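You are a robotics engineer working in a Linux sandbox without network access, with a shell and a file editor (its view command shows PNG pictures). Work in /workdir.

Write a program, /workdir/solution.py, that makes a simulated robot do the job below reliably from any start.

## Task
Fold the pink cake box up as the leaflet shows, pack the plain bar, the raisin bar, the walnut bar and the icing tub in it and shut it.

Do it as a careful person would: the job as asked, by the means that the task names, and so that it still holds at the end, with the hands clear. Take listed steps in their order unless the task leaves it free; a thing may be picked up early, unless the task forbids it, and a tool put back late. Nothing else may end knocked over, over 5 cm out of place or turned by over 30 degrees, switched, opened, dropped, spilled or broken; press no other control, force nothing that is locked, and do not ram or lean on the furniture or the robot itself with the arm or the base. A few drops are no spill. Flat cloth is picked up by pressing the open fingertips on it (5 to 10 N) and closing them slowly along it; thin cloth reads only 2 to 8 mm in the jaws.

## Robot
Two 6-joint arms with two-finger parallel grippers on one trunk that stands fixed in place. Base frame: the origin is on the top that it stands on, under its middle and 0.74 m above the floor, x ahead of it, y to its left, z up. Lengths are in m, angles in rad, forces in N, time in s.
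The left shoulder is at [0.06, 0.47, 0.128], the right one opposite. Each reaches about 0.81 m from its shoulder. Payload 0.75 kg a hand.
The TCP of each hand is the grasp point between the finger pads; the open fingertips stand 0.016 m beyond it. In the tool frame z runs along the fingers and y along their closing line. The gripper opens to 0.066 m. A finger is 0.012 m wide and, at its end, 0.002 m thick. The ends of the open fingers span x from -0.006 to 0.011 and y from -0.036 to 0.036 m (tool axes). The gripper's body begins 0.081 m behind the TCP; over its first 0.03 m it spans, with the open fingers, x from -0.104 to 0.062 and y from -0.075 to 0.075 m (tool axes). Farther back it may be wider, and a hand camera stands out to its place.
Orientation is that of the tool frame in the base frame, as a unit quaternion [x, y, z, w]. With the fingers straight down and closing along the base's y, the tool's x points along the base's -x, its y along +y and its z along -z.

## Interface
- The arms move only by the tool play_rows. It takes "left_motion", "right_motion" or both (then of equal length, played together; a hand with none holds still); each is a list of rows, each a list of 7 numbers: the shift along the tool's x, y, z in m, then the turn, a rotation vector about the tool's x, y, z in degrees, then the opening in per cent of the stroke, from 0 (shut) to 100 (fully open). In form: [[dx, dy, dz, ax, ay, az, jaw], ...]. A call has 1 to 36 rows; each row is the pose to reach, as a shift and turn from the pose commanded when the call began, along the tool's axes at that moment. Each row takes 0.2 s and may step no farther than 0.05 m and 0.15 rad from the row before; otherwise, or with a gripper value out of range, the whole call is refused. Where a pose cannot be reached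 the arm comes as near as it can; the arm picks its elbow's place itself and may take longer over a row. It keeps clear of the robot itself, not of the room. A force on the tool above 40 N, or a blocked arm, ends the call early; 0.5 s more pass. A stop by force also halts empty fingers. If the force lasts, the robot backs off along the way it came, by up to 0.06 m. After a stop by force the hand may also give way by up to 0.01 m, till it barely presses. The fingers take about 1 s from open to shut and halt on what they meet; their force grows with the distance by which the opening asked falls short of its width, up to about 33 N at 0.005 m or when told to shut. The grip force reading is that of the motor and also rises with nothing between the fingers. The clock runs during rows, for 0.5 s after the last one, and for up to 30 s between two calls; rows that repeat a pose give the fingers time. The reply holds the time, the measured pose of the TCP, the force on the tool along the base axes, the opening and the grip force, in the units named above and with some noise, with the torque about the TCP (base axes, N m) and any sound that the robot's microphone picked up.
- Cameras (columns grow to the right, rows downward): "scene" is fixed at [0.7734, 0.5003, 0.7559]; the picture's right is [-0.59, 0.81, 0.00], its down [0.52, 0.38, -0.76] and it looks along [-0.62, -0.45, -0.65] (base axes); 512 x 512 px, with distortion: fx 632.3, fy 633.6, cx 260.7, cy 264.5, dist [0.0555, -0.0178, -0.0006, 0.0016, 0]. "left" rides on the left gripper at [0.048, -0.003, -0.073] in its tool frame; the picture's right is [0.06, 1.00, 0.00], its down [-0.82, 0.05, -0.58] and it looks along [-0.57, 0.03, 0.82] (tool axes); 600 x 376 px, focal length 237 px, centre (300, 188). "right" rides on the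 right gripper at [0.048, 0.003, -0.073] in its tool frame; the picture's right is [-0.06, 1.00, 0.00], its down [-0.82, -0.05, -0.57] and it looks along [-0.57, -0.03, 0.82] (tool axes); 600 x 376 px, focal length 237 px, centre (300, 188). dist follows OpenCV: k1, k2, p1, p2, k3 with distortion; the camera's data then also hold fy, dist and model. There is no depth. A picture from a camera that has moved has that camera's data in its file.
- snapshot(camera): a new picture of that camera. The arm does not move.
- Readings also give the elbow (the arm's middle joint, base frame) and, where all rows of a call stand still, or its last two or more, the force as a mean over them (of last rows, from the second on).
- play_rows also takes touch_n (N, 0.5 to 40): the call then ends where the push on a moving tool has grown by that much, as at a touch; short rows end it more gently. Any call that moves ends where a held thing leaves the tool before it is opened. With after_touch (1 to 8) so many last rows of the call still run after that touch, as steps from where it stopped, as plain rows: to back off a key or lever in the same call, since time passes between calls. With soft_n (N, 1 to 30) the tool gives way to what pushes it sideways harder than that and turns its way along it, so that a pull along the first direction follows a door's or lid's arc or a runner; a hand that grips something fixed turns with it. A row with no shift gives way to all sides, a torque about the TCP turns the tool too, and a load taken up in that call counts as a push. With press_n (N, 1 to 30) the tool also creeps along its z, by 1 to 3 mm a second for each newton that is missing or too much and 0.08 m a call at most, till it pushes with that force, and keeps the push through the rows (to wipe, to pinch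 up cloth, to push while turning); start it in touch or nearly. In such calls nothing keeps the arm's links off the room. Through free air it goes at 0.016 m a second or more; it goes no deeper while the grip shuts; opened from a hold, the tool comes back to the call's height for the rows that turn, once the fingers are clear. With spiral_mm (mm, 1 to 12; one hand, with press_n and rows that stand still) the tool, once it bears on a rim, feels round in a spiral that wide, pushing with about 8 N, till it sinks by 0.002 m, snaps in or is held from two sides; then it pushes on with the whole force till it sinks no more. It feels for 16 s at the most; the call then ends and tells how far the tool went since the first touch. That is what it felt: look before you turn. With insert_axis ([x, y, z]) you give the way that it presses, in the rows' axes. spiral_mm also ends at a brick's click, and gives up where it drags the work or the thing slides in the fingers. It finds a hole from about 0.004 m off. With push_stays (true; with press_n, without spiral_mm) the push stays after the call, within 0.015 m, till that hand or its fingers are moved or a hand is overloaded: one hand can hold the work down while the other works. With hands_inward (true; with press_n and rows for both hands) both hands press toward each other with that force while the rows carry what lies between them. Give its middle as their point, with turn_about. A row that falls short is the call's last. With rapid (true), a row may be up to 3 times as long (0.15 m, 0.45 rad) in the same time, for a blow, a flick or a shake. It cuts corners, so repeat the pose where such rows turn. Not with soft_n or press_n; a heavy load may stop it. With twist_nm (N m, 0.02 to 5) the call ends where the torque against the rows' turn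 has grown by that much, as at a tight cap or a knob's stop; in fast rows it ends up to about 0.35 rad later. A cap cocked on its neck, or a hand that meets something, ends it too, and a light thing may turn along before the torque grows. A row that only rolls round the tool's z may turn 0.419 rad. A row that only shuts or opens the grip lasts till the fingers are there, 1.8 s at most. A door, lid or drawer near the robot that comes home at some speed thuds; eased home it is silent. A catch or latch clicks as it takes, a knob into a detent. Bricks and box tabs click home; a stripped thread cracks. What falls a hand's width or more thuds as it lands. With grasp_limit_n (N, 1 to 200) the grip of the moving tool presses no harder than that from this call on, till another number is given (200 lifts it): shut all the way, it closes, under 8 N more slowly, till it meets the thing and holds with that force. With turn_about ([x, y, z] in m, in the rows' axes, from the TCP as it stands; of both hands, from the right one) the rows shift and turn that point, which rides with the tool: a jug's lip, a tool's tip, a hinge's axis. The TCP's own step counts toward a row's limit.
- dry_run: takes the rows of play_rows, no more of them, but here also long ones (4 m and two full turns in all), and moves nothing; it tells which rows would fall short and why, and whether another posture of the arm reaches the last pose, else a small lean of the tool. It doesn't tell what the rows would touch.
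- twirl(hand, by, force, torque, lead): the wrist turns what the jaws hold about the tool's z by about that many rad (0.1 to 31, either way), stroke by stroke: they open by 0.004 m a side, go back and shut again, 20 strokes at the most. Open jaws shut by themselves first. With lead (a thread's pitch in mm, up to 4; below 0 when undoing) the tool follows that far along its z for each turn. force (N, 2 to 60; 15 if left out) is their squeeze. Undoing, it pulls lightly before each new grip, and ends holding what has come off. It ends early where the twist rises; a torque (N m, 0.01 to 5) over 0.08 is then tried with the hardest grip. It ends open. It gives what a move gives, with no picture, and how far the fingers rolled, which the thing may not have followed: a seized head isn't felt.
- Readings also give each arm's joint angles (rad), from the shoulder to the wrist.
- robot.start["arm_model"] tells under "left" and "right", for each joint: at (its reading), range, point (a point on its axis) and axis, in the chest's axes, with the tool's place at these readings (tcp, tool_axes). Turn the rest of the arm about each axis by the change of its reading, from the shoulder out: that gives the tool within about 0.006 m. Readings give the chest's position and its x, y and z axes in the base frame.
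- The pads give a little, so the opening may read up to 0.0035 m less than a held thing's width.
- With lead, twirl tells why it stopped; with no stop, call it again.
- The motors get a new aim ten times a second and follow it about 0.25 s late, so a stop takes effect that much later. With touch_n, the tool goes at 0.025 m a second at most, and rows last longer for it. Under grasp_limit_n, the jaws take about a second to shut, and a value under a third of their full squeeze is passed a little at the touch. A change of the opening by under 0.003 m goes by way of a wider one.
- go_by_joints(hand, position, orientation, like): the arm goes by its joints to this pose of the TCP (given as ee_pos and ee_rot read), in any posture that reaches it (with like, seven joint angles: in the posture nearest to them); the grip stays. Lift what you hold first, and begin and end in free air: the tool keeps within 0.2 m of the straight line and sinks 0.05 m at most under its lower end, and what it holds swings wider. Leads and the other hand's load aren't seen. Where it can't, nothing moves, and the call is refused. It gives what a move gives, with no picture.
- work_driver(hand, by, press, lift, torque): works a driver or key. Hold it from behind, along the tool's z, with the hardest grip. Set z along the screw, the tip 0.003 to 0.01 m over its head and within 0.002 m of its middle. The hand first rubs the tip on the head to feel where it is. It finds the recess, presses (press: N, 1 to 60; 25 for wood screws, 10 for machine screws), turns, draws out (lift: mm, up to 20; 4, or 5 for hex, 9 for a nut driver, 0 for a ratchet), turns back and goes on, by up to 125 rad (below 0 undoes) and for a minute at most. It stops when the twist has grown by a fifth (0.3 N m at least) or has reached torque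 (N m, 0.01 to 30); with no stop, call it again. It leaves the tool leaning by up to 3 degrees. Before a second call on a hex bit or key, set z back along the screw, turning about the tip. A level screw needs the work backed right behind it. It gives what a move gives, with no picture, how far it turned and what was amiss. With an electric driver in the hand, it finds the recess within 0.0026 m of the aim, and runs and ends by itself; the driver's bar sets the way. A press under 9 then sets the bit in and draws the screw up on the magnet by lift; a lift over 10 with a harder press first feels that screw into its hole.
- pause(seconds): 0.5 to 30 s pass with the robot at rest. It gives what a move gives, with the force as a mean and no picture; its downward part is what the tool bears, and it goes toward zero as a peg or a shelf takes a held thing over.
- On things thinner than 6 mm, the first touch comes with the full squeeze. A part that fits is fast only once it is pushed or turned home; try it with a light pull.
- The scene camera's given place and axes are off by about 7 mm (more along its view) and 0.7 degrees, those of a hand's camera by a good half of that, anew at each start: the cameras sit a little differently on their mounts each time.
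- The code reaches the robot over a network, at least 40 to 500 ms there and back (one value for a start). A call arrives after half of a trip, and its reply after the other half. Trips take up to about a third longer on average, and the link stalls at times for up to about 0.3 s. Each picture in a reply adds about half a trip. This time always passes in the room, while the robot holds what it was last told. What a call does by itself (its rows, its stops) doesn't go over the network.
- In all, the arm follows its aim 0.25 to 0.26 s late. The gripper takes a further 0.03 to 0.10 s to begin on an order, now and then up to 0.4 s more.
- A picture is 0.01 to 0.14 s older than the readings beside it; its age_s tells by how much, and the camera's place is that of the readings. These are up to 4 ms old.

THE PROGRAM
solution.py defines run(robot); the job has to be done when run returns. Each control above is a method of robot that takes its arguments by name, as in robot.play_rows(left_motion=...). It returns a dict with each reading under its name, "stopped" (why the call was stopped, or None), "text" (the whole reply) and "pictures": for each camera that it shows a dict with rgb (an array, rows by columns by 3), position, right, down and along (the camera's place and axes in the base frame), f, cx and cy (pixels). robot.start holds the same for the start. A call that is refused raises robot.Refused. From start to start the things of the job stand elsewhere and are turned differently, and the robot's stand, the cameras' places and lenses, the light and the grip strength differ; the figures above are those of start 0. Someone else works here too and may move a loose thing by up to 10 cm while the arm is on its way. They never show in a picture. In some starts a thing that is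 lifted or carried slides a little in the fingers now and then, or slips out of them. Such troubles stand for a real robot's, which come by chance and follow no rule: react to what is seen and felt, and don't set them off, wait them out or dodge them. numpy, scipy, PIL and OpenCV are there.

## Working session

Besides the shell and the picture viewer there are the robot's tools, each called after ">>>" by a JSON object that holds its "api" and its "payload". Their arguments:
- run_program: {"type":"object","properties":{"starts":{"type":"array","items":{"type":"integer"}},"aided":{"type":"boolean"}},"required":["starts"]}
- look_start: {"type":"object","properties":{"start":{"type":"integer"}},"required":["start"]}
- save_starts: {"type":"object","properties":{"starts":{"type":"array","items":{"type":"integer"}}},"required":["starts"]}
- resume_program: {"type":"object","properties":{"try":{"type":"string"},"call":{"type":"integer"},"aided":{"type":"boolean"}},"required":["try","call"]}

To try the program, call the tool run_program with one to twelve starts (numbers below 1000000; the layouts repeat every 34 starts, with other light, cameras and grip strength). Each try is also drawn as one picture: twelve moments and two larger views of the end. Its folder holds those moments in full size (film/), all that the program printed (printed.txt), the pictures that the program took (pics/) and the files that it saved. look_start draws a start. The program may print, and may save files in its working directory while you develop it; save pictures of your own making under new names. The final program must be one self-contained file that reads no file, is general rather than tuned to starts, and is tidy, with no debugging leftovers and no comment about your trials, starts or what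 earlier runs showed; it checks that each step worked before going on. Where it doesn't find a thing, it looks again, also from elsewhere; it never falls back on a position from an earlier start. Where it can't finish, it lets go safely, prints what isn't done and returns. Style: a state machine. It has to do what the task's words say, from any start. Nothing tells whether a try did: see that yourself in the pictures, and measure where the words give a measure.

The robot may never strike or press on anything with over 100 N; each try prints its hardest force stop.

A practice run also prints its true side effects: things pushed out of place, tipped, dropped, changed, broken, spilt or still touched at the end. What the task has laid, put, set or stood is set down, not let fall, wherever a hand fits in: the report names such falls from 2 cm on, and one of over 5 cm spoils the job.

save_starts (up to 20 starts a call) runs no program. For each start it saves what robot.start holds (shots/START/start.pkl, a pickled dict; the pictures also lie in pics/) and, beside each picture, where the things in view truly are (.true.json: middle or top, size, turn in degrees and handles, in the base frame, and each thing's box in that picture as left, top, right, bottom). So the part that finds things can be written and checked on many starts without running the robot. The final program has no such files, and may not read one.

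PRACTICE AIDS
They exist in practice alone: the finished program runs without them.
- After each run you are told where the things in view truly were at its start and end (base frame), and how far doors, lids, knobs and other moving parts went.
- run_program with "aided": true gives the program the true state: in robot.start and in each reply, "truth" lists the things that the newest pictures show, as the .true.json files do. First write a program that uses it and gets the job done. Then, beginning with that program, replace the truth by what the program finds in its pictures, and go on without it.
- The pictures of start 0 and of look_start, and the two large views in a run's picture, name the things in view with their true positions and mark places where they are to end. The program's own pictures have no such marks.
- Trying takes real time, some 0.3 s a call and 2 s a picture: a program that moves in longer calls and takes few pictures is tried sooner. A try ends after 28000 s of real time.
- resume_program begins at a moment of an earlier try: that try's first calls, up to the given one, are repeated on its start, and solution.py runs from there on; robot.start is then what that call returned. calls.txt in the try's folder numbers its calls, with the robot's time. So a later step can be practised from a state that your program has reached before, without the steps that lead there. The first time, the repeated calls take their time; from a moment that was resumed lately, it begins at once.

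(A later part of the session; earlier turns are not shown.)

```bash
cd /workdir; cat src/p3_vision.py
```

```text
# ---------------------------------------------------------------- seeing the card

LABELS = {"plain bar": (28, 16, 0.24), "raisin bar": (290, 34, 0.14), "walnut bar": (104, 30, 0.2),
          "icing tub": (212, 18, 0.18)}  # hue, its spread, least saturation; the cake has the plain label's colour
TUB = "icing tub"
FLAPS = ("front ear", "back ear", "wing")


def sample(image, uv):
    return ndimage.map_coordinates(image, [uv[..., 1], uv[..., 0]], order=1, mode="nearest")


def filled(uv, shape):
    return cv2.fillPoly(np.zeros(shape, np.uint8), [np.round(uv * 16).astype(np.int32)], 1, cv2.LINE_8, 4)


class View:
    """A picture, its camera, and which of its pixels show card or bare table."""

    def __init__(self, picture):
        self.rgb = np.asarray(picture["rgb"])
        self.place = 1000 * vec(*picture["position"])
        self.axes = Rotation.from_matrix(np.column_stack([picture[k] for k in ("right", "down", "along")])).as_matrix()
        self.focal = vec(picture["f"], picture.get("fy") or picture["f"])
        self.centre = vec(picture["cx"], picture["cy"])
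        self.lens = picture.get("dist")
        self.arm = self.q = None
        red, green, blue = np.moveaxis(cv2.GaussianBlur(self.rgb.astype(np.float32), (0, 0), 0.7) + 4, 2, 0)
        self.magenta, self.warmth, self.light = np.log(red * blue / green ** 2), np.log(red / blue), red
        self.rosiness = (red + blue) / 2 - green
        likely = (self.magenta > 0.17) & (red > 110) & (np.abs(self.warmth - 0.25) < 0.3)
        magenta, warmth = (np.median(self.magenta[likely]), np.median(self.warmth[likely])) if likely.sum() > 300 \
            else (0.33, 0.25)
        deeper = self.magenta - magenta  # light that has bounced between pink faces is redder
        card = ((deeper > -0.17) & (np.abs(self.warmth - warmth - 0.65 * np.maximum(deeper, 0) - 0.03) < 0.17)
                & (red > np.where(deeper > -0.08, 48, 70)))
        table = (self.magenta < magenta - 0.39) & (np.abs(self.warmth - warmth + 0.25) < 0.2) & (green > 60)
        blueness = (magenta - warmth) / 4  # half the card's own: in too much light, all colours pale
        card |= (red > 248) & (red > green + 6) & (np.abs(np.log(blue / green) - blueness) < abs(blueness) + 0.025)
        table |= (green > 240) & (green >= red) & (self.rosiness < -5) & (blue > 0.85 * green)
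        self.card, self.table = card.astype(np.float32), table.astype(np.float32)
        high, low = np.max([red, green, blue], 0), np.min([red, green, blue], 0)
        glare = (red > 245) & (green < red)
        self.bare = (1 - self.card) * (high > 55) * (low > 0.5 * high) * ~glare  # where the card is surely not
        self.clear = np.ones_like(self.card)

    def ignore(self, mask):
        self.bare, self.clear = self.bare * (1 - mask), self.clear * (1 - mask)

    def tint(self, name):
        """How much each pixel has the colour of a thing's label."""
        hue, saturation, value = cv2.split(cv2.cvtColor(self.rgb.astype(np.float32) / 255, cv2.COLOR_RGB2HSV))
        middle, spread, pale = LABELS[name]
        return (np.clip((spread - np.abs(wrap(hue - middle))) / 5, 0, 1) * np.clip((saturation - pale) / 0.12, 0, 1)
                * (value > 0.13) * self.clear)

    def ride(self, arm):
        """Take the picture as that of a hand's camera, whose open fingers may hide card."""
        place, axes = camera_mount(arm.side)
        hand = self.axes @ axes.T
        self.arm, self.q = arm, inverse(arm.side, self.place - hand @ place, hand, arm.q)
        self.place, self.axes = arm.camera(self.q)
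        for tip, inward in zip(corner_rays(arm, arm.errors) * self.focal + self.centre, (1, -1)):
            wedge = tip + np.array([(5, -6), (10, 20), (-62, 290), (-300, 290), (-300, 45)]) * (inward, 1)
            self.ignore(filled(wedge, self.card.shape))

    def mind_pole(self):
        """The robot's pole may hide card too."""
        across = unit(np.cross(self.place, UP))
        upright = [across * x + UP * z for x, z in ((55, 0), (55, 90), (32, 90), (32, 400), (-32, 400), (-32, 90),
                                                    (-55, 90), (-55, 0))]
        self.ignore(self.cover([np.array(upright), np.array([rz(k) @ vec(58, 0, 10) for k in range(7)])]))

    def project(self, points):
        local = (points - self.place) @ self.axes
        depth = np.maximum(local[..., 2], 5.0)
        x, y = local[..., 0] / depth, local[..., 1] / depth
        if self.lens is not None:
            k1, k2, p1, p2, k3 = self.lens
            r = np.minimum(x * x + y * y, 1.0)
            gain = 1 + k1 * r + k2 * r ** 2 + k3 * r ** 3
            x, y = x * gain + 2 * p1 * x * y + p2 * (r + 2 * x * x), y * gain + p1 * (r + 2 * y * y) + 2 * p2 * x * y
        return np.stack([x, y], -1) * self.focal + self.centre

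    def holds(self, uv):
        rows, columns = self.card.shape
        return (uv[..., 0] > 1) & (uv[..., 0] < columns - 2) & (uv[..., 1] > 1) & (uv[..., 1] < rows - 2)

    def polygon(self, corners):
        """The pixels of a polygon's corners, cut off close before the camera."""
        depth, kept = (corners - self.place) @ self.axes[:, 2] - 10, []
        if depth.min() > 0:
            return self.project(corners)
        for a, b, da, db in zip(corners, np.roll(corners, -1, 0), depth, np.roll(depth, -1)):
            kept += [a] * int(da > 0) + ([a + (b - a) * da / (da - db)] if da * db < 0 else [])
        return self.project(np.array(kept)) if kept else np.full((3, 2), -9.0)

    def cover(self, polygons):
        """Mask of what some polygons in space cover in the picture."""
        return np.max([filled(self.polygon(corners), self.card.shape) for corners in polygons], 0)

    def on_plane(self, image, xs, ys, height):
        """An image laid out on a level plane: rows along x, columns along y; 0 beyond the picture."""
        grid = np.stack(np.meshgrid(xs, ys, [height], indexing="ij"), -1)[:, :, 0]
        uv = self.project(grid)
        uv[(grid - self.place) @ self.axes[:, 2] < 10] = -9
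        return cv2.remap(image, *np.moveaxis(uv.astype(np.float32), 2, 0), cv2.INTER_LINEAR)


def search_place(views, box, reach, swing, cell=4.0):
    """The place within a reach and a swing at which the box's rims lie on card in all views, and their share that does."""
    rims = np.vstack([RIMS[name][2][::2] @ axes.T + shift for name, (axes, shift) in Box(0, 0, 0, box.angles).frames().items()])
    span, half = int(reach / cell), int(np.hypot(*rims.T[:2]).max() / cell) + 1
    xs, ys = box.place[:2, None] + cell * np.arange(-span - half, span + half + 1)
    levels = np.round(rims[:, 2] / 8).astype(int)
    votes = {level: sum(view.on_plane(view.card - view.bare, xs, ys, 8 * level + HALF_CARD) for view in views)
             for level in set(levels)}
    best = (-np.inf, None)
    for yaw in box.place[2] + np.arange(-swing, swing + 1, 2):
        cells = np.round(rims @ rz(np.radians(yaw)).T / cell + half).astype(int)
        score = sum(votes[level][i:i + 2 * span + 1, j:j + 2 * span + 1] for (i, j, _), level in zip(cells, levels))
        score = cv2.blur(score, (2, 2))
        i, j = np.unravel_index(np.argmax(score), score.shape)
        if score[i, j] > best[0]:
            best = (score[i, j], Box(xs[i + half] - cell / 2, ys[j + half] - cell / 2, yaw, box.angles))
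    return best[1], best[0] / len(rims) / len(views)


def misfits(view, shapes, pixels=9000):
    """How badly each of some shapes explains a picture: card where its panels are, and each panel of one shade."""
    moving = [name for name in PANELS if any(np.abs(shape[name] - shapes[0][name]).max() > 0.01 for shape in shapes)]
    polygons = [{name: view.polygon(shape[name]) for name in moving or PANELS} for shape in shapes]
    corners = np.vstack([uv for own in polygons for uv in own.values()])
    size = view.card.shape[::-1]
    low, high = (np.clip(edge, 0, size).astype(int) for edge in (corners.min(0) - 6, corners.max(0) + 6))
    if (high - low).min() < 4:
        return np.zeros(len(shapes))
    stride = int(np.sqrt(np.prod(high - low) / pixels)) + 1
    window = np.s_[low[1]:high[1]:stride, low[0]:high[0]:stride]
    card, bare, shade = view.card[window], view.bare[window], np.log(view.light[window])
    x, y = ((np.arange(low[k], high[k], stride, dtype=np.float32) - view.centre[k]) / view.focal[k] for k in (0, 1))

    def paint(labels, nearness, name, corners, uv):
        normal = np.cross(corners[1] - corners[0], corners[-1] - corners[0])
        a, b, c = normal @ view.axes / (normal @ (corners[0] - view.place) + 1e-6)
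        own = (a * x + c) + b * y[:, None]
        shown = filled((uv - low) / stride, card.shape).view(bool) & (own > nearness)
        labels[shown], nearness[shown] = NUMBERS[name], own[shown]

    still = np.zeros(card.shape, int), np.full(card.shape, -1.0)
    for name in PANELS.keys() - polygons[0].keys():
        paint(*still, name, shapes[0][name], view.polygon(shapes[0][name]))
    costs, on_card = [], card > 0
    for shape, own in zip(shapes, polygons):
        labels, nearness = (layer.copy() for layer in still)
        for name, uv in own.items():
            paint(labels, nearness, name, shape[name], uv)
        owners, shades = labels[on_card], shade[on_card]
        means = np.bincount(owners, shades) / np.maximum(np.bincount(owners), 1)
        spread = 0.6 * np.minimum(((shades - means[owners]) / 0.3) ** 2, 1)
        costs.append(np.where(owners > 0, spread, 1).sum() + bare[labels > 0].sum())
    return np.array(costs) * stride ** 2


def best_fitting(views, boxes, extra=0.0):
    shapes = [box.outlines() for box in boxes]
    return boxes[np.argmin(sum(misfits(view, shapes) for view in views) + extra)]


def search_angles(views, box, hinges, reach, step, cost=0.3):
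    """Try each of some creases at other angles, alone and with the next crease bent back as far; a degree has a cost."""
    for hinge in hinges:
        kind, side = (hinge, None) if isinstance(hinge, str) else hinge
        fold = {("top", side): 0.5, ("inner", side): 0.5}
        moves = {"back": [{"back": 1, "lid": -1}], "lid": [{"lid": 1, "tuck": -1}], "inner": None,
                 "outer": [{hinge: 1} | {name: -share for name, share in fold.items()}]}.get(kind, [])
        for move in [] if moves is None else [fold] if kind == "top" else [{hinge: 1}] + moves:
            boxes, changes = [], []
            for change in np.arange(-reach, reach + 1, step):
                angles = {name: box.angles[name] + share * change for name, share in move.items()}
                if change == 0 or all(LIMITS[name][0] <= angle <= LIMITS[name][1] for name, angle in angles.items()):
                    boxes.append(box.bent(angles))
                    changes.append(abs(change))
            box = best_fitting(views, boxes, cost * vec(*changes))
    return box


def trace_flaps(views, box, flaps):
    """Turn each of some flaps to where its cut edge shows most sharply; shadows mislead the shades, but not this."""
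    slopes = [np.hypot(*np.gradient(np.log(view.light))).clip(0, 0.08) * view.clear for view in views]

    def sharpness(flap, angle):
        rim, (axes, shift) = RIMS[flap][0], box.bent({flap: angle}).frames()[flap]
        points = rim[np.abs(rim[:, 1] - PANELS[flap][1][1]) > 14] @ axes.T + shift
        return sum(sample(slope, view.project(points)).mean() for view, slope in zip(views, slopes))

    return box.bent({flap: max(box.angles[flap] + np.arange(-16, 33, 2), key=lambda angle: sharpness(flap, angle))
                     for flap in flaps})


def find_table_edge(views):
    """The x at which the table's top ends in front."""
    xs, ys = np.arange(240, 460, 1.0), np.arange(-420, 420, 2.0)
    votes = 0
    for view in views:
        table = view.on_plane(view.table, xs, ys, 0)
        other = view.on_plane(1 - np.maximum(view.table, view.card), xs, ys, 0)
        inside, beyond = (ndimage.uniform_filter1d(a, 16, 0) for a in (table, other))
        votes = votes + (inside[:-16] * beyond[16:]).sum(1)
    return float(xs[np.argmax(votes) + 8] - 0.5)


def match_edges(view, box, radius):
    """Pair the box's silhouette with the card's edges in a picture: points, panels, gradients and misses in px."""
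    frames, outlines = box.frames(), box.outlines()
    points = np.vstack([RIMS[name][0] @ axes.T + shift for name, (axes, shift) in frames.items()])
    ways = np.vstack([RIMS[name][1] @ axes.T for name, (axes, _) in frames.items()])
    owners = np.concatenate([[NUMBERS[name]] * len(RIMS[name][0]) for name in frames])
    faces = np.array([axes[:, 2] for axes, _ in frames.values()])[owners - 1]
    uv = view.project(points)
    slope = np.stack([view.project(points + e * 0.1) - uv for e in np.eye(3)], -1) * 10
    normal = unit(np.einsum("nij,nj->ni", slope, ways)) @ np.array([[0, 1], [-1, 0]])
    cover = view.cover(outlines.values()).astype(np.float32)
    sides = [np.max([sample(cover, uv + s * d * normal) for d in (2.5, 5)], 0) > 0.3 for s in (1, -1)]
    normal[sides[0]] *= -1
    gradient = np.einsum("ni,nij->nj", normal, slope)
    keep = (sides[0] != sides[1]) & view.holds(uv) & ((points - view.place) @ view.axes[:, 2] > 25)
    points, owners, normal, gradient, uv, faces = (a[keep] for a in (points, owners, normal, gradient, uv, faces))
    uv = uv + normal * HALF_CARD * np.abs((gradient * faces).sum(1))[:, None]

    offsets = np.arange(-radius - 3, radius + 3.1, 0.5)
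    line = uv[:, None] + offsets[:, None] * normal[:, None]
    card, bare, inside = (np.cumsum(np.pad(a, ((0, 0), (1, 0))), 1) / 6 for a in (
        sample(view.card, line), sample(view.table, line), view.holds(line).astype(float)))
    score = (2 * card[:, 6:-6] - card[:, :-12] - card[:, 12:]) * (inside[:, 12:] - inside[:, :-12] > 1.99)
    offsets, each = offsets[5:-6] + 0.25, np.arange(len(uv))
    best = np.argmax(score + 0.3 * (bare[:, 12:] - bare[:, 6:-6]) - 0.3 * np.abs(offsets) / radius, 1)
    miss = offsets[best]
    profile = sample(view.rosiness, uv[:, None] + (miss[:, None] + np.arange(-3, 3.1, 0.5))[..., None] * normal[:, None])
    high, low = profile[:, :2].mean(1)[:, None], profile[:, -2:].mean(1)[:, None]
    miss = miss + 6.5 * (np.clip((profile - low) / np.maximum(high - low, 1), 0, 1).mean(1) - 0.5)
    beyond = uv + (miss + 3)[:, None] * normal
    weight = np.where(sample(view.table, beyond) > 0.5, 1.0, np.where(sample(view.light, beyond) > 75, 0.4, 0.1))
    weight = weight * (score[each, best] > 0.7)
    return points, owners, gradient, miss, weight


def fit_box(views, box, radii, place_sd=(1e-3,) * 3, angle_sd=None, camera_sd=(1.0, 0.004)):
    """Move the box, its creases and the cameras, each within its doubt, till the silhouettes fit the pictures.

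    Gives the box, the information matrix (box, creases, cameras) and the number of edge points that agree.
    """
    angle_sd = angle_sd or {}
    box, names = box.bent({}), list(angle_sd)
    first = 3 + len(names)
    prior = 1 / vec(*place_sd, *angle_sd.values(), *([camera_sd[0]] * 3 + [camera_sd[1]] * 3) * len(views)) ** 2
    total = np.zeros(len(prior))
    for radius in radii:
        frames, blocks = box.frames(), []
        for k, view in enumerate(views):
            points, owners, gradient, miss, weight = match_edges(view, box, radius)
            slopes = np.zeros((len(points), len(prior)))
            slopes[:, :2] = gradient[:, :2]
            slopes[:, 2] = np.radians(np.cross(points - box.at(0, 0, 0), gradient)[:, 2])
            for column, name in enumerate(names, 3):
                (axes, shift), (_, crease, axis, _) = frames[name], PANELS[name]
                moment = np.cross(points - axes @ vec(*crease, 0) - shift, gradient) @ (axes @ vec(*axis, 0))
                slopes[:, column] = np.radians(moment) * np.isin(owners, [NUMBERS[n] for n in CARRIED[name]])
            slopes[:, first + 6 * k:first + 6 * k + 6] = -np.c_[gradient, np.cross(points - view.place, gradient)]
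            blocks.append((slopes, miss, weight))
        slopes, miss, weight = (np.concatenate(parts) for parts in zip(*blocks))
        scale, trust = max(radius / 4, 0.7), weight / (1 + (miss / radius) ** 2)
        for _ in range(6):
            information = slopes.T @ (slopes * trust[:, None]) / (2 * scale) ** 2
            step = np.linalg.solve(information + np.diag(prior), slopes.T @ (trust * miss) / (2 * scale) ** 2 - prior * total)
            trust = weight / (1 + ((miss - slopes @ step) / scale) ** 2) ** 2
        total += step
        box.place += step[:3]
        for name, change in zip(names, step[3:]):
            box.angles[name] += change
        for view, change in zip(views, step[first:].reshape(-1, 6)):
            view.place, view.axes = view.place + change[:3], turn(change[3:]) @ view.axes
    return box, information, float(trust.sum())


def read_box(views, before, expected):
    """The box as some pictures show it after a step that may have done all, part or none of what was expected."""
    changed = [name for name in HINGES if abs(expected.angles[name] - before.angles[name]) > 12]
    guesses = []
    for share in (1, 0.6, 0) if changed else (1,):
        box = expected.bent({name: ramp(share, (0, 1), (before.angles[name], expected.angles[name])) for name in changed})
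        box = best_fitting(views, [box, search_place(views, box, 120, 36)[0]])
        box = fit_box(views, box, (8, 6, 4), (4, 4, 2), dict.fromkeys(changed, 4.0), (1e-3, 1e-6))[0]
        guesses += [box, search_angles(views, box, changed, 30, 10, 2.5)]
    box, free = best_fitting(views, guesses), list(HINGES)
    for side in SIDES:
        if box.rolled(side):
            box = box.bent(rolled_angles(side))
            box = best_fitting(views, [box, box.bent({("outer", side): 51, ("top", side): 50, ("inner", side): 45})])
        if box.rolled(side):
            free = [name for name in free if name not in rolled_angles(side)]
    box = fit_box(views, box, (6, 4), (3, 3, 1.5), dict.fromkeys(free, 3.0))[0]
    box = search_angles(views, search_angles(views, box, free, 42, 7, 2.5), free, 6, 1.5, 1.5)
    box = fit_box(views, box, (4, 3, 3), (2, 2, 1), dict.fromkeys(free, 1.5))[0]
    box = trace_flaps(views, box, [name for name in free if name[0] in FLAPS and box.angles[name] > 45])
    return box.bent({name: float(np.clip(box.angles[name], *LIMITS[name])) for name in free})


ERROR_SD = vec(0.012, 0.012, 0.012, 0.06, 0.05, 0.06, 5, 5, 5, 3, 3, 3, 0.005, 0.005, 0.005)
FINGER_CORNERS = np.array([[7.0, -33.3, 0], [7.0, 33.3, 0]])


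def corner_rays(arm, errors):
    """Where the far corners of the open fingertips lie before the hand's camera, at unit depth."""
    place, axes = camera_mount(arm.side)
    local = (FINGER_CORNERS - place - errors[9:12]) @ turn(errors[12:15]) @ axes
    return local[:, :2] / local[:, 2:]


def find_fingertips(arm, views):
    """The same corners as the pictures show them: the fingers are what stays dark in all of them."""
    light = np.percentile([view.light for view in views], 85, axis=0)
    rays = []
    for ray, inward in zip(corner_rays(arm, np.zeros(15)), (1, -1)):
        offsets = np.stack(np.meshgrid(*[np.arange(-28, 28, 0.25)] * 2), -1)
        uv = ray * views[0].focal + views[0].centre + offsets
        patch = sample(light, uv)
        dark = uv[patch < 0.45 * np.percentile(patch, 2) + 0.55 * np.percentile(patch, 90)]
        if not 0.03 < len(dark) / patch.size < 0.7:
            return None
        rays.append((dark[np.argmax(dark @ vec(0.55 * inward, -0.84))] - views[0].centre) / views[0].focal)
    return np.array(rays)


def calibrate(rig, box, sightings, fingertips):
    """The arms' errors and the blank's place that best explain where the hand cameras were seen to be.

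    A sighting is (arm, joints, camera place and axes in the box frame, root of their information matrix).
    Gives the blank and how far each sighting stays off, in standard deviations.
    """
    def misfit(x):
        errors, there = {RIGHT: x[3:18] * ERROR_SD, LEFT: x[18:] * ERROR_SD}, Box(*(box.place + x[:3]))
        parts = [x[:3] / 50, x[3:]]
        for arm, q, place, axes, root in sightings:
            own_place, own_axes = arm.camera(q, errors[arm.side])
            miss = root @ np.r_[there.axes.T @ (own_place - there.at(0, 0, 0)) - place,
                                turn_of(there.axes.T @ own_axes @ axes.T)]
            parts.append(miss / (1 + (miss @ miss) / 20) ** 0.35)
        for arm, rays in fingertips.items():
            miss = (corner_rays(arm, errors[arm.side]) - rays).ravel() / 0.005
            parts.append(miss / (1 + (miss @ miss) / 20) ** 0.35)
        return np.concatenate(parts)

    start = np.r_[np.zeros(3), rig.arms[RIGHT].errors / ERROR_SD, rig.arms[LEFT].errors / ERROR_SD]
    result = least_squares(misfit, start, method="lm", xtol=1e-4, ftol=1e-4)
    rig.arms[RIGHT].errors, rig.arms[LEFT].errors = result.x[3:18] * ERROR_SD, result.x[18:] * ERROR_SD
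    return Box(*(box.place + result.x[:3])), np.linalg.norm(result.fun[33:][:6 * len(sightings)].reshape(-1, 6), axis=1)


def sight(view, box, doubt):
    """Where a hand's camera was, seen from the flat blank; None if too little of the blank shows."""
    radii = [r for r in (50, 50, 35, 35, 25, 18, 12, 8, 6, 4, 3, 3) if r <= 50 * doubt]
    _, information, support = fit_box([view], box, radii, camera_sd=(20 * doubt, 0.08 * doubt))
    if support < 40:
        return None
    into_box = np.kron(np.eye(2), box.axes.T)
    spread = np.linalg.inv(information[3:, 3:] + np.diag([1e-4] * 3 + [10.0] * 3))
    spread = into_box @ spread @ into_box.T + np.diag([0.6 ** 2] * 3 + [0.002 ** 2] * 3)
    return (view.arm, view.q, box.axes.T @ (view.place - box.at(0, 0, 0)), box.axes.T @ view.axes,
            np.linalg.inv(np.linalg.cholesky(spread)))



# ---------------------------------------------------------------- seeing the things to pack

Thing = namedtuple("Thing", "place heading score")  # place: the middle of its underside


def match_thing(views, name, guess, reach, swing, cell, step):
    """The place near a guess at which a thing's top, with nothing like it around, fits the pictures best."""
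    span, half = int(reach / cell), int(50 / cell)
    xs, ys = guess.place[:2, None] + cell * np.arange(-span - half, span + half + 1)
    tints = {label: np.max([view.on_plane(view.tint(label), xs, ys, guess.place[2] + 20) for view in views], 0)
             for label in LABELS}
    own, cake = tints.pop(name), tints.pop("plain bar", None)
    cake, foreign = own if cake is None else cake, sum(tints.values())
    grid = cell * np.stack(np.meshgrid(*[np.arange(-half, half + 1)] * 2, indexing="ij"), -1)
    best = guess._replace(score=-np.inf)
    for heading in [guess.heading] if name == TUB else guess.heading + np.arange(-swing, swing + step / 2, step):
        along, across = np.abs(grid @ vec(cos(heading), sin(heading))), np.abs(grid @ vec(-sin(heading), cos(heading)))
        beyond = np.hypot(along, across) - 21 if name == TUB else np.maximum(along - 37, across - 19.5)
        top, fringe = np.clip(0.5 - beyond / cell, 0, 1), np.clip(np.minimum(beyond, 6 - beyond) / cell + 0.5, 0, 1)
        label = top * (along < 22)
        rim = np.clip(np.minimum(-beyond, 6 + beyond) / cell + 0.5, 0, 1)
        food = own if name == TUB else np.maximum(own, cake)
        score = sum(cv2.matchTemplate(image, (weight * mask / mask.sum()).astype(np.float32), cv2.TM_CCORR)
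                    for image, mask, weight in ((own - foreign, label, 0.6), (food - foreign, rim, 0.4), (food, fringe, -0.3)))
        i, j = np.unravel_index(np.argmax(score), score.shape)
        if score[i, j] > best.score:
            best = Thing(vec(xs[i + half], ys[j + half], guess.place[2]), wrap(heading + 90, 180) - 90, float(score[i, j]))
    return best


def find_thing(views, name, near, reach, height):
    """A thing that lies at a height within a reach of a point; None if it does not show."""
    thing = match_thing(views, name, Thing(vec(*near[:2], height), -90, 0), reach, 90, 3.0, 10)
    thing = match_thing(views, name, thing, 12, 9, 1.0, 1.5)
    return thing if thing.score > 0.33 else None
```

```bash
cd /workdir; cat src/p4_moves.py src/p5_sight.py
```

```text
# ---------------------------------------------------------------- moves in the frame of the box

PARKED = vec(-0.6, -0.45, 1.75, 0, 1.7, 0)


def facing(side, heading, pitch, roll=0.0):
    """A tool that points from its arm's side toward the other; headings above 0 turn it toward the robot."""
    return tool(-side * (90 + heading), pitch, -side * roll)


class Moves:
    """Waypoints are (fingertips, hand, jaw). Points are given in the box frame with y toward the arm's side."""

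    def __init__(self, robot):
        self.rig = Rig(robot)
        self.arms = self.rig.arms
        self.box = None

    def mirrored(self, side, vector):
        return self.box.axes @ (vec(*vector) * (1, side, 1))

    def station(self, side, point, attitude, jaw=0.0, panel="floor", angles=None, finger=None):
        """A waypoint in a panel's frame; with finger, the point is the fingertip that lies that way."""
        axes, shift = self.box.bent(angles or {}).frames()[panel]
        hand, tip = facing(side, *attitude), vec(point[0], side * point[1], point[2] - HALF_CARD * (panel == "floor"))
        if finger is not None:
            tip -= hand[:, 1] * np.sign(hand[:, 1] @ (vec(*finger) * (1, side, 1))) * jaw / 2
        return axes @ tip + shift, axes @ hand, jaw

    def fork(self, side, first, second, way, panel="floor", angles=None):
        """A waypoint that has the two fingertips at two points of a panel's frame, pointing about that way."""
        axes, shift = self.box.bent(angles or {}).frames()[panel]
        first, second, way = (axes @ (vec(*v) * (1, side, 1)) for v in (first, second, way))
        across = side * unit(first - second)
        along = unit(way - across * (way @ across))
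        hand = np.column_stack([np.cross(across, along), across, along])
        return shift + (first + second) / 2, hand, float(np.linalg.norm(first - second))

    def on_panel(self, side, panel, point, angles):
        """Where a point of the flat blank comes to lie in the box frame."""
        axes, shift = Box(0, 0, 0, self.box.angles | angles).frames()[panel]
        return (axes @ (vec(*point) * (1, side, 1)) + shift) * (1, side, 1)

    def pushing(self, side, waypoint, force):
        """The waypoint to command so that the fingertips rest at this one while they push with a force."""
        return self.arms[side].leaning(waypoint, self.mirrored(side, force))

    def enter(self, side, waypoint, offset=(0, 0, 90), wrist=1):
        """Swing to a place beside a waypoint, and go straight in from there, slowly at the end."""
        arm, (tip, hand, jaw), offset = self.arms[side], waypoint, self.mirrored(side, offset)
        self.rig.swing(arm, arm.posture(tip + offset, hand, wrist), jaw)
        rows = arm.line([(tip + 14 * unit(offset), hand)])
        self.rig.play({arm: rows + arm.line([waypoint], 5, after=rows)})
        self.rig.settle(arm, tip, hand)

    def follow(self, side, waypoints, step=7.0, swing=5.0):
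        """Go through waypoints in touch with the card."""
        self.rig.move(self.arms[side], *waypoints, step=step, swing=swing, free=False)

    def track(self, side, waypoints, lead=(0, 0, 0), limit=12):
        """Go through waypoints one by one, leading by what the card's push has held the fingertips back.

        A waypoint may end with the force that is expected there.
        """
        arm, lead = self.arms[side], vec(*lead)
        for tip, hand, jaw, *force in waypoints:
            self.follow(side, [self.pushing(side, (tip + lead, hand, jaw), force or (0, 0, 0))], 9, 6)
            lead = np.clip(lead + 0.8 * (tip - arm.pose()[0]), -limit, limit)
        return lead

    def bear(self, side, goal, way):
        """Push on one way in small steps, till the fingertips are level with a goal or the force is great."""
        arm, way = self.arms[side], self.mirrored(side, way)
        for _ in range(5):
            wanting = (goal - arm.pose()[0]) @ way
            if wanting < 0.8 or np.linalg.norm(arm.force) > 27:
                break
            tip, hand = arm.pose(arm.aim)
            self.follow(side, [(tip + way * min(wanting + 0.5, 4), hand), (None,)])

    @contextmanager
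    def straining(self):
        """A stop inside only ends the push early; the holding hand, which it has eased, presses anew."""
        try:
            yield
        except Stopped:
            if self.rig.holder:
                self.rig.pin(*self.rig.holder)

    def leave(self, side, *offsets):
        """Let a hand's push go, then draw it off by offsets, the first one slowly."""
        arm = self.arms[side]
        start, hand = arm.pose()
        tips = [start + self.mirrored(side, offset) for offset in offsets]
        rows = arm.line([(start, hand), (tips[0],)], 8)
        self.rig.play({arm: rows + arm.line([(tip,) for tip in tips[1:]], 25, after=rows)})

    def hold(self, side, x, y, attitude, force=24):
        """Pin the card to the table with the shut fingertips."""
        self.enter(side, self.station(side, (x, y, 8), attitude), (0, 20, 100))
        self.rig.pin(self.arms[side], force)
        self.rig.holder = self.arms[side], force

    def release(self, side):
        """Take a pressing hand off the card."""
        self.rig.holder = None
        self.leave(side, (0, 0, 25), (0, 0, 65), (0, 20, 110))

    def both(self, postures):
        """Take both hands, open, to postures high over the table."""
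        for arm in self.arms.values():
            if arm.q[4] < 0:
                self.rig.swing(arm, PARKED)
        self.rig.play({arm: arm.sweep(postures[side], STROKE) for side, arm in self.arms.items()})

    def park(self):
        self.both({side: PARKED for side in SIDES})

    def retreat(self):
        """Let go of whatever the fingers touch and draw the hands back and up, the holding hand last."""
        holder, self.rig.holder = self.rig.holder, None
        if holder:
            self.rig.pin(*holder)
        for arm in sorted(self.arms.values(), key=lambda arm: bool(holder) and arm is holder[0]):
            tip, hand = arm.pose()
            if holder and arm is holder[0]:
                self.release(arm.side)
            elif tip[2] < 220:
                back = tip - 45 * hand[:, 2] + 5 * UP
                self.rig.move(arm, (tip, hand, min(arm.width + 14, STROKE)), (None,), (back,), step=8, grasp_limit_n=200)
                self.rig.move(arm, (back + max(160 - back[2], 40) * UP,))

    def viewpoint(self, side, target, hand, distance, slant=15):
        """The posture in which a hand's camera sees a point; at a slant of 28 it lies between the fingertips."""
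        camera = target - distance * hand @ vec(-sin(slant), 0, cos(slant))
        return self.arms[side].posture(camera - hand @ camera_mount(side)[0], hand)

    def look_from(self, side, *viewpoint):
        self.rig.swing(self.arms[side], self.viewpoint(side, *viewpoint), STROKE)
        return self.rig.look(self.arms[side])

    def note(self, *words):
        pass


# ---------------------------------------------------------------- looking

SURVEY = ((0, 88, 0, 330), (0, 70, 0, 210), (20, 75, 70, 260), (10, 55, 90, 220), (35, 55, 0, 260), (-15, 50, 0, 280),
          (-10, 60, -80, 230), (0, 80, -90, 200))  # heading, pitch, roll, distance
LOOKOUTS = ((150, 270), (260, 250), (170, 180), (240, 330), (60, 170), (260, 110))
BOARD, FLOOR = 10.0, 2.0  # heights of the board's top and the box's floor


class Looks(Moves):
    """What is known of the box, the table's edge and the things to pack, and the looks that tell it."""

    def __init__(self, robot):
        super().__init__(robot)
        self.edge = None
        self.views = []

    def find(self):
        """Find the flat blank with the scene camera or, failing that, with a hand's."""
        for side in (None, RIGHT, LEFT):
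            self.park()
            view = self.look_from(side, vec(200, -60, 0), facing(side, 0, 88), 330, 28) if side else self.rig.look()
            self.box, share = search_place([view], Box(220, -80, 0), 200, 56)
            if share > 0.45:
                return
        raise Setback("the blank is not to be seen")

    def survey(self):
        """Learn the errors of both arms and of the scene camera from pictures of the flat blank."""
        sightings, fingertips, seen_from = [], {}, []
        for side in SIDES:
            arm, views = self.arms[side], []
            for heading, pitch, roll, distance in SURVEY:
                target = vec(max(self.box.place[0] - 10, 200), max(self.box.place[1], -60), 0)
                views.append(self.look_from(side, target, facing(side, heading, pitch, roll), distance, 28))
                seen = sight(views[-1], self.box, 1.0 if sum(s[0] is arm for s in sightings) < 3 else 0.5)
                if seen:
                    sightings.append(seen)
                    self.box, _ = calibrate(self.rig, self.box, sightings, fingertips)
            rays = find_fingertips(arm, views)
            if rays is not None:
                fingertips[arm] = rays
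            seen_from += views
            self.park()
        self.box, misses = calibrate(self.rig, self.box, sightings, fingertips)
        self.note("survey", misses)
        if any(sum(s[0] is arm and miss < 5 for s, miss in zip(sightings, misses)) < 5 for arm in self.arms.values()):
            raise Setback("the pictures of the blank do not agree")
        scene = self.rig.look()
        fit_box([scene], self.box, (30, 22, 16, 11, 8, 5, 4, 3, 3), camera_sd=(9, 0.014))
        self.rig.scene_pose = scene.place, scene.axes
        for view in seen_from:
            view.place, view.axes = view.arm.camera(view.q)
        self.edge = find_table_edge(seen_from)

    def watch(self):
        """Pictures of the box from both sides and from the scene camera."""
        target = self.box.at(-50, 0, 30)
        target[0] = max(target[0], 160)
        self.both({side: self.viewpoint(side, target, facing(side, 12, 57), 350, 20) for side in SIDES})
        views = [self.rig.look(arm) for arm in self.arms.values()]
        self.park()
        self.views = views + [self.rig.look()]

    def observe(self, before, expected):
        """Look at what has come of a step; if the box is not about where it should be, search the table for it."""
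        for _ in range(3):
            self.watch()
            self.box = read_box(self.views, before, expected)
            if search_place(self.views, self.box, 4, 0)[1] > 0.3:
                return
            self.box = expected = search_place(self.views, Box(200, -50, 0, expected.angles), 240, 90)[0]
        raise Failed("the box is not to be seen on the table")

    def glance(self):
        """See from the scene camera where the blank has slid to while its lid rests on a finger."""
        doubts = {"back": 6, "lid": 8, ("back ear", RIGHT): 8, ("wing", RIGHT): 8}
        box, _, support = fit_box([self.rig.look()], self.box.bent({"back": 12}), (12, 10, 8, 6, 4, 3), (5, 5, 2.5),
                                  doubts, (1e-3, 1e-6))
        if support > 35:
            self.box = Box(*box.place, self.box.angles)

    def table_view(self):
        """The left hand's picture without what lies beyond the table."""
        view = self.rig.look(self.arms[LEFT])
        view.ignore(view.cover([np.array([(self.edge + x, y, 0) for x, y in ((0, -300), (500, -300), (500, 800), (0, 800))])]))
        return view

    def seek(self, name):
        """Look for a thing from one place after another, till it shows well."""
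        views, thing = [], None
        for x, y in LOOKOUTS:
            self.rig.swing(self.arms[LEFT], self.viewpoint(LEFT, vec(x, y, 20), tool(-90, 90), 300), STROKE)
            views.append(self.table_view())
            thing = find_thing(views, name, vec(self.edge - 200, 220), 200, BOARD)
            if thing and thing.score > (0.7 if len(views) < 3 else 0.5):
                break
        if not thing:
            raise Setback(f"the {name} is not to be seen")
        return thing

    def spot(self, name, thing):
        """Look again at a thing that should lie below the left hand; gives it and how far off it is."""
        now = find_thing([self.table_view()], name, thing.place, 130, thing.place[2])
        if not now:
            raise Setback(f"the {name} has gone from its place")
        now = now._replace(heading=thing.heading + wrap(now.heading - thing.heading, 180))
        return now, np.linalg.norm(now.place - thing.place) + 0.4 * abs(now.heading - thing.heading)

    def in_box(self, name):
        """A thing as the last pictures show it inside the box, or None."""
        for height in (FLOOR, FLOOR + 20):
            thing = find_thing(self.views, name, self.box.at(0, 0, 0), 75, height)
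            if thing and (np.abs(self.box.own(thing.place)[:2]) < (52, 82)).all():
                return thing._replace(place=self.box.own(thing.place), heading=thing.heading - self.box.place[2])
        return None
```

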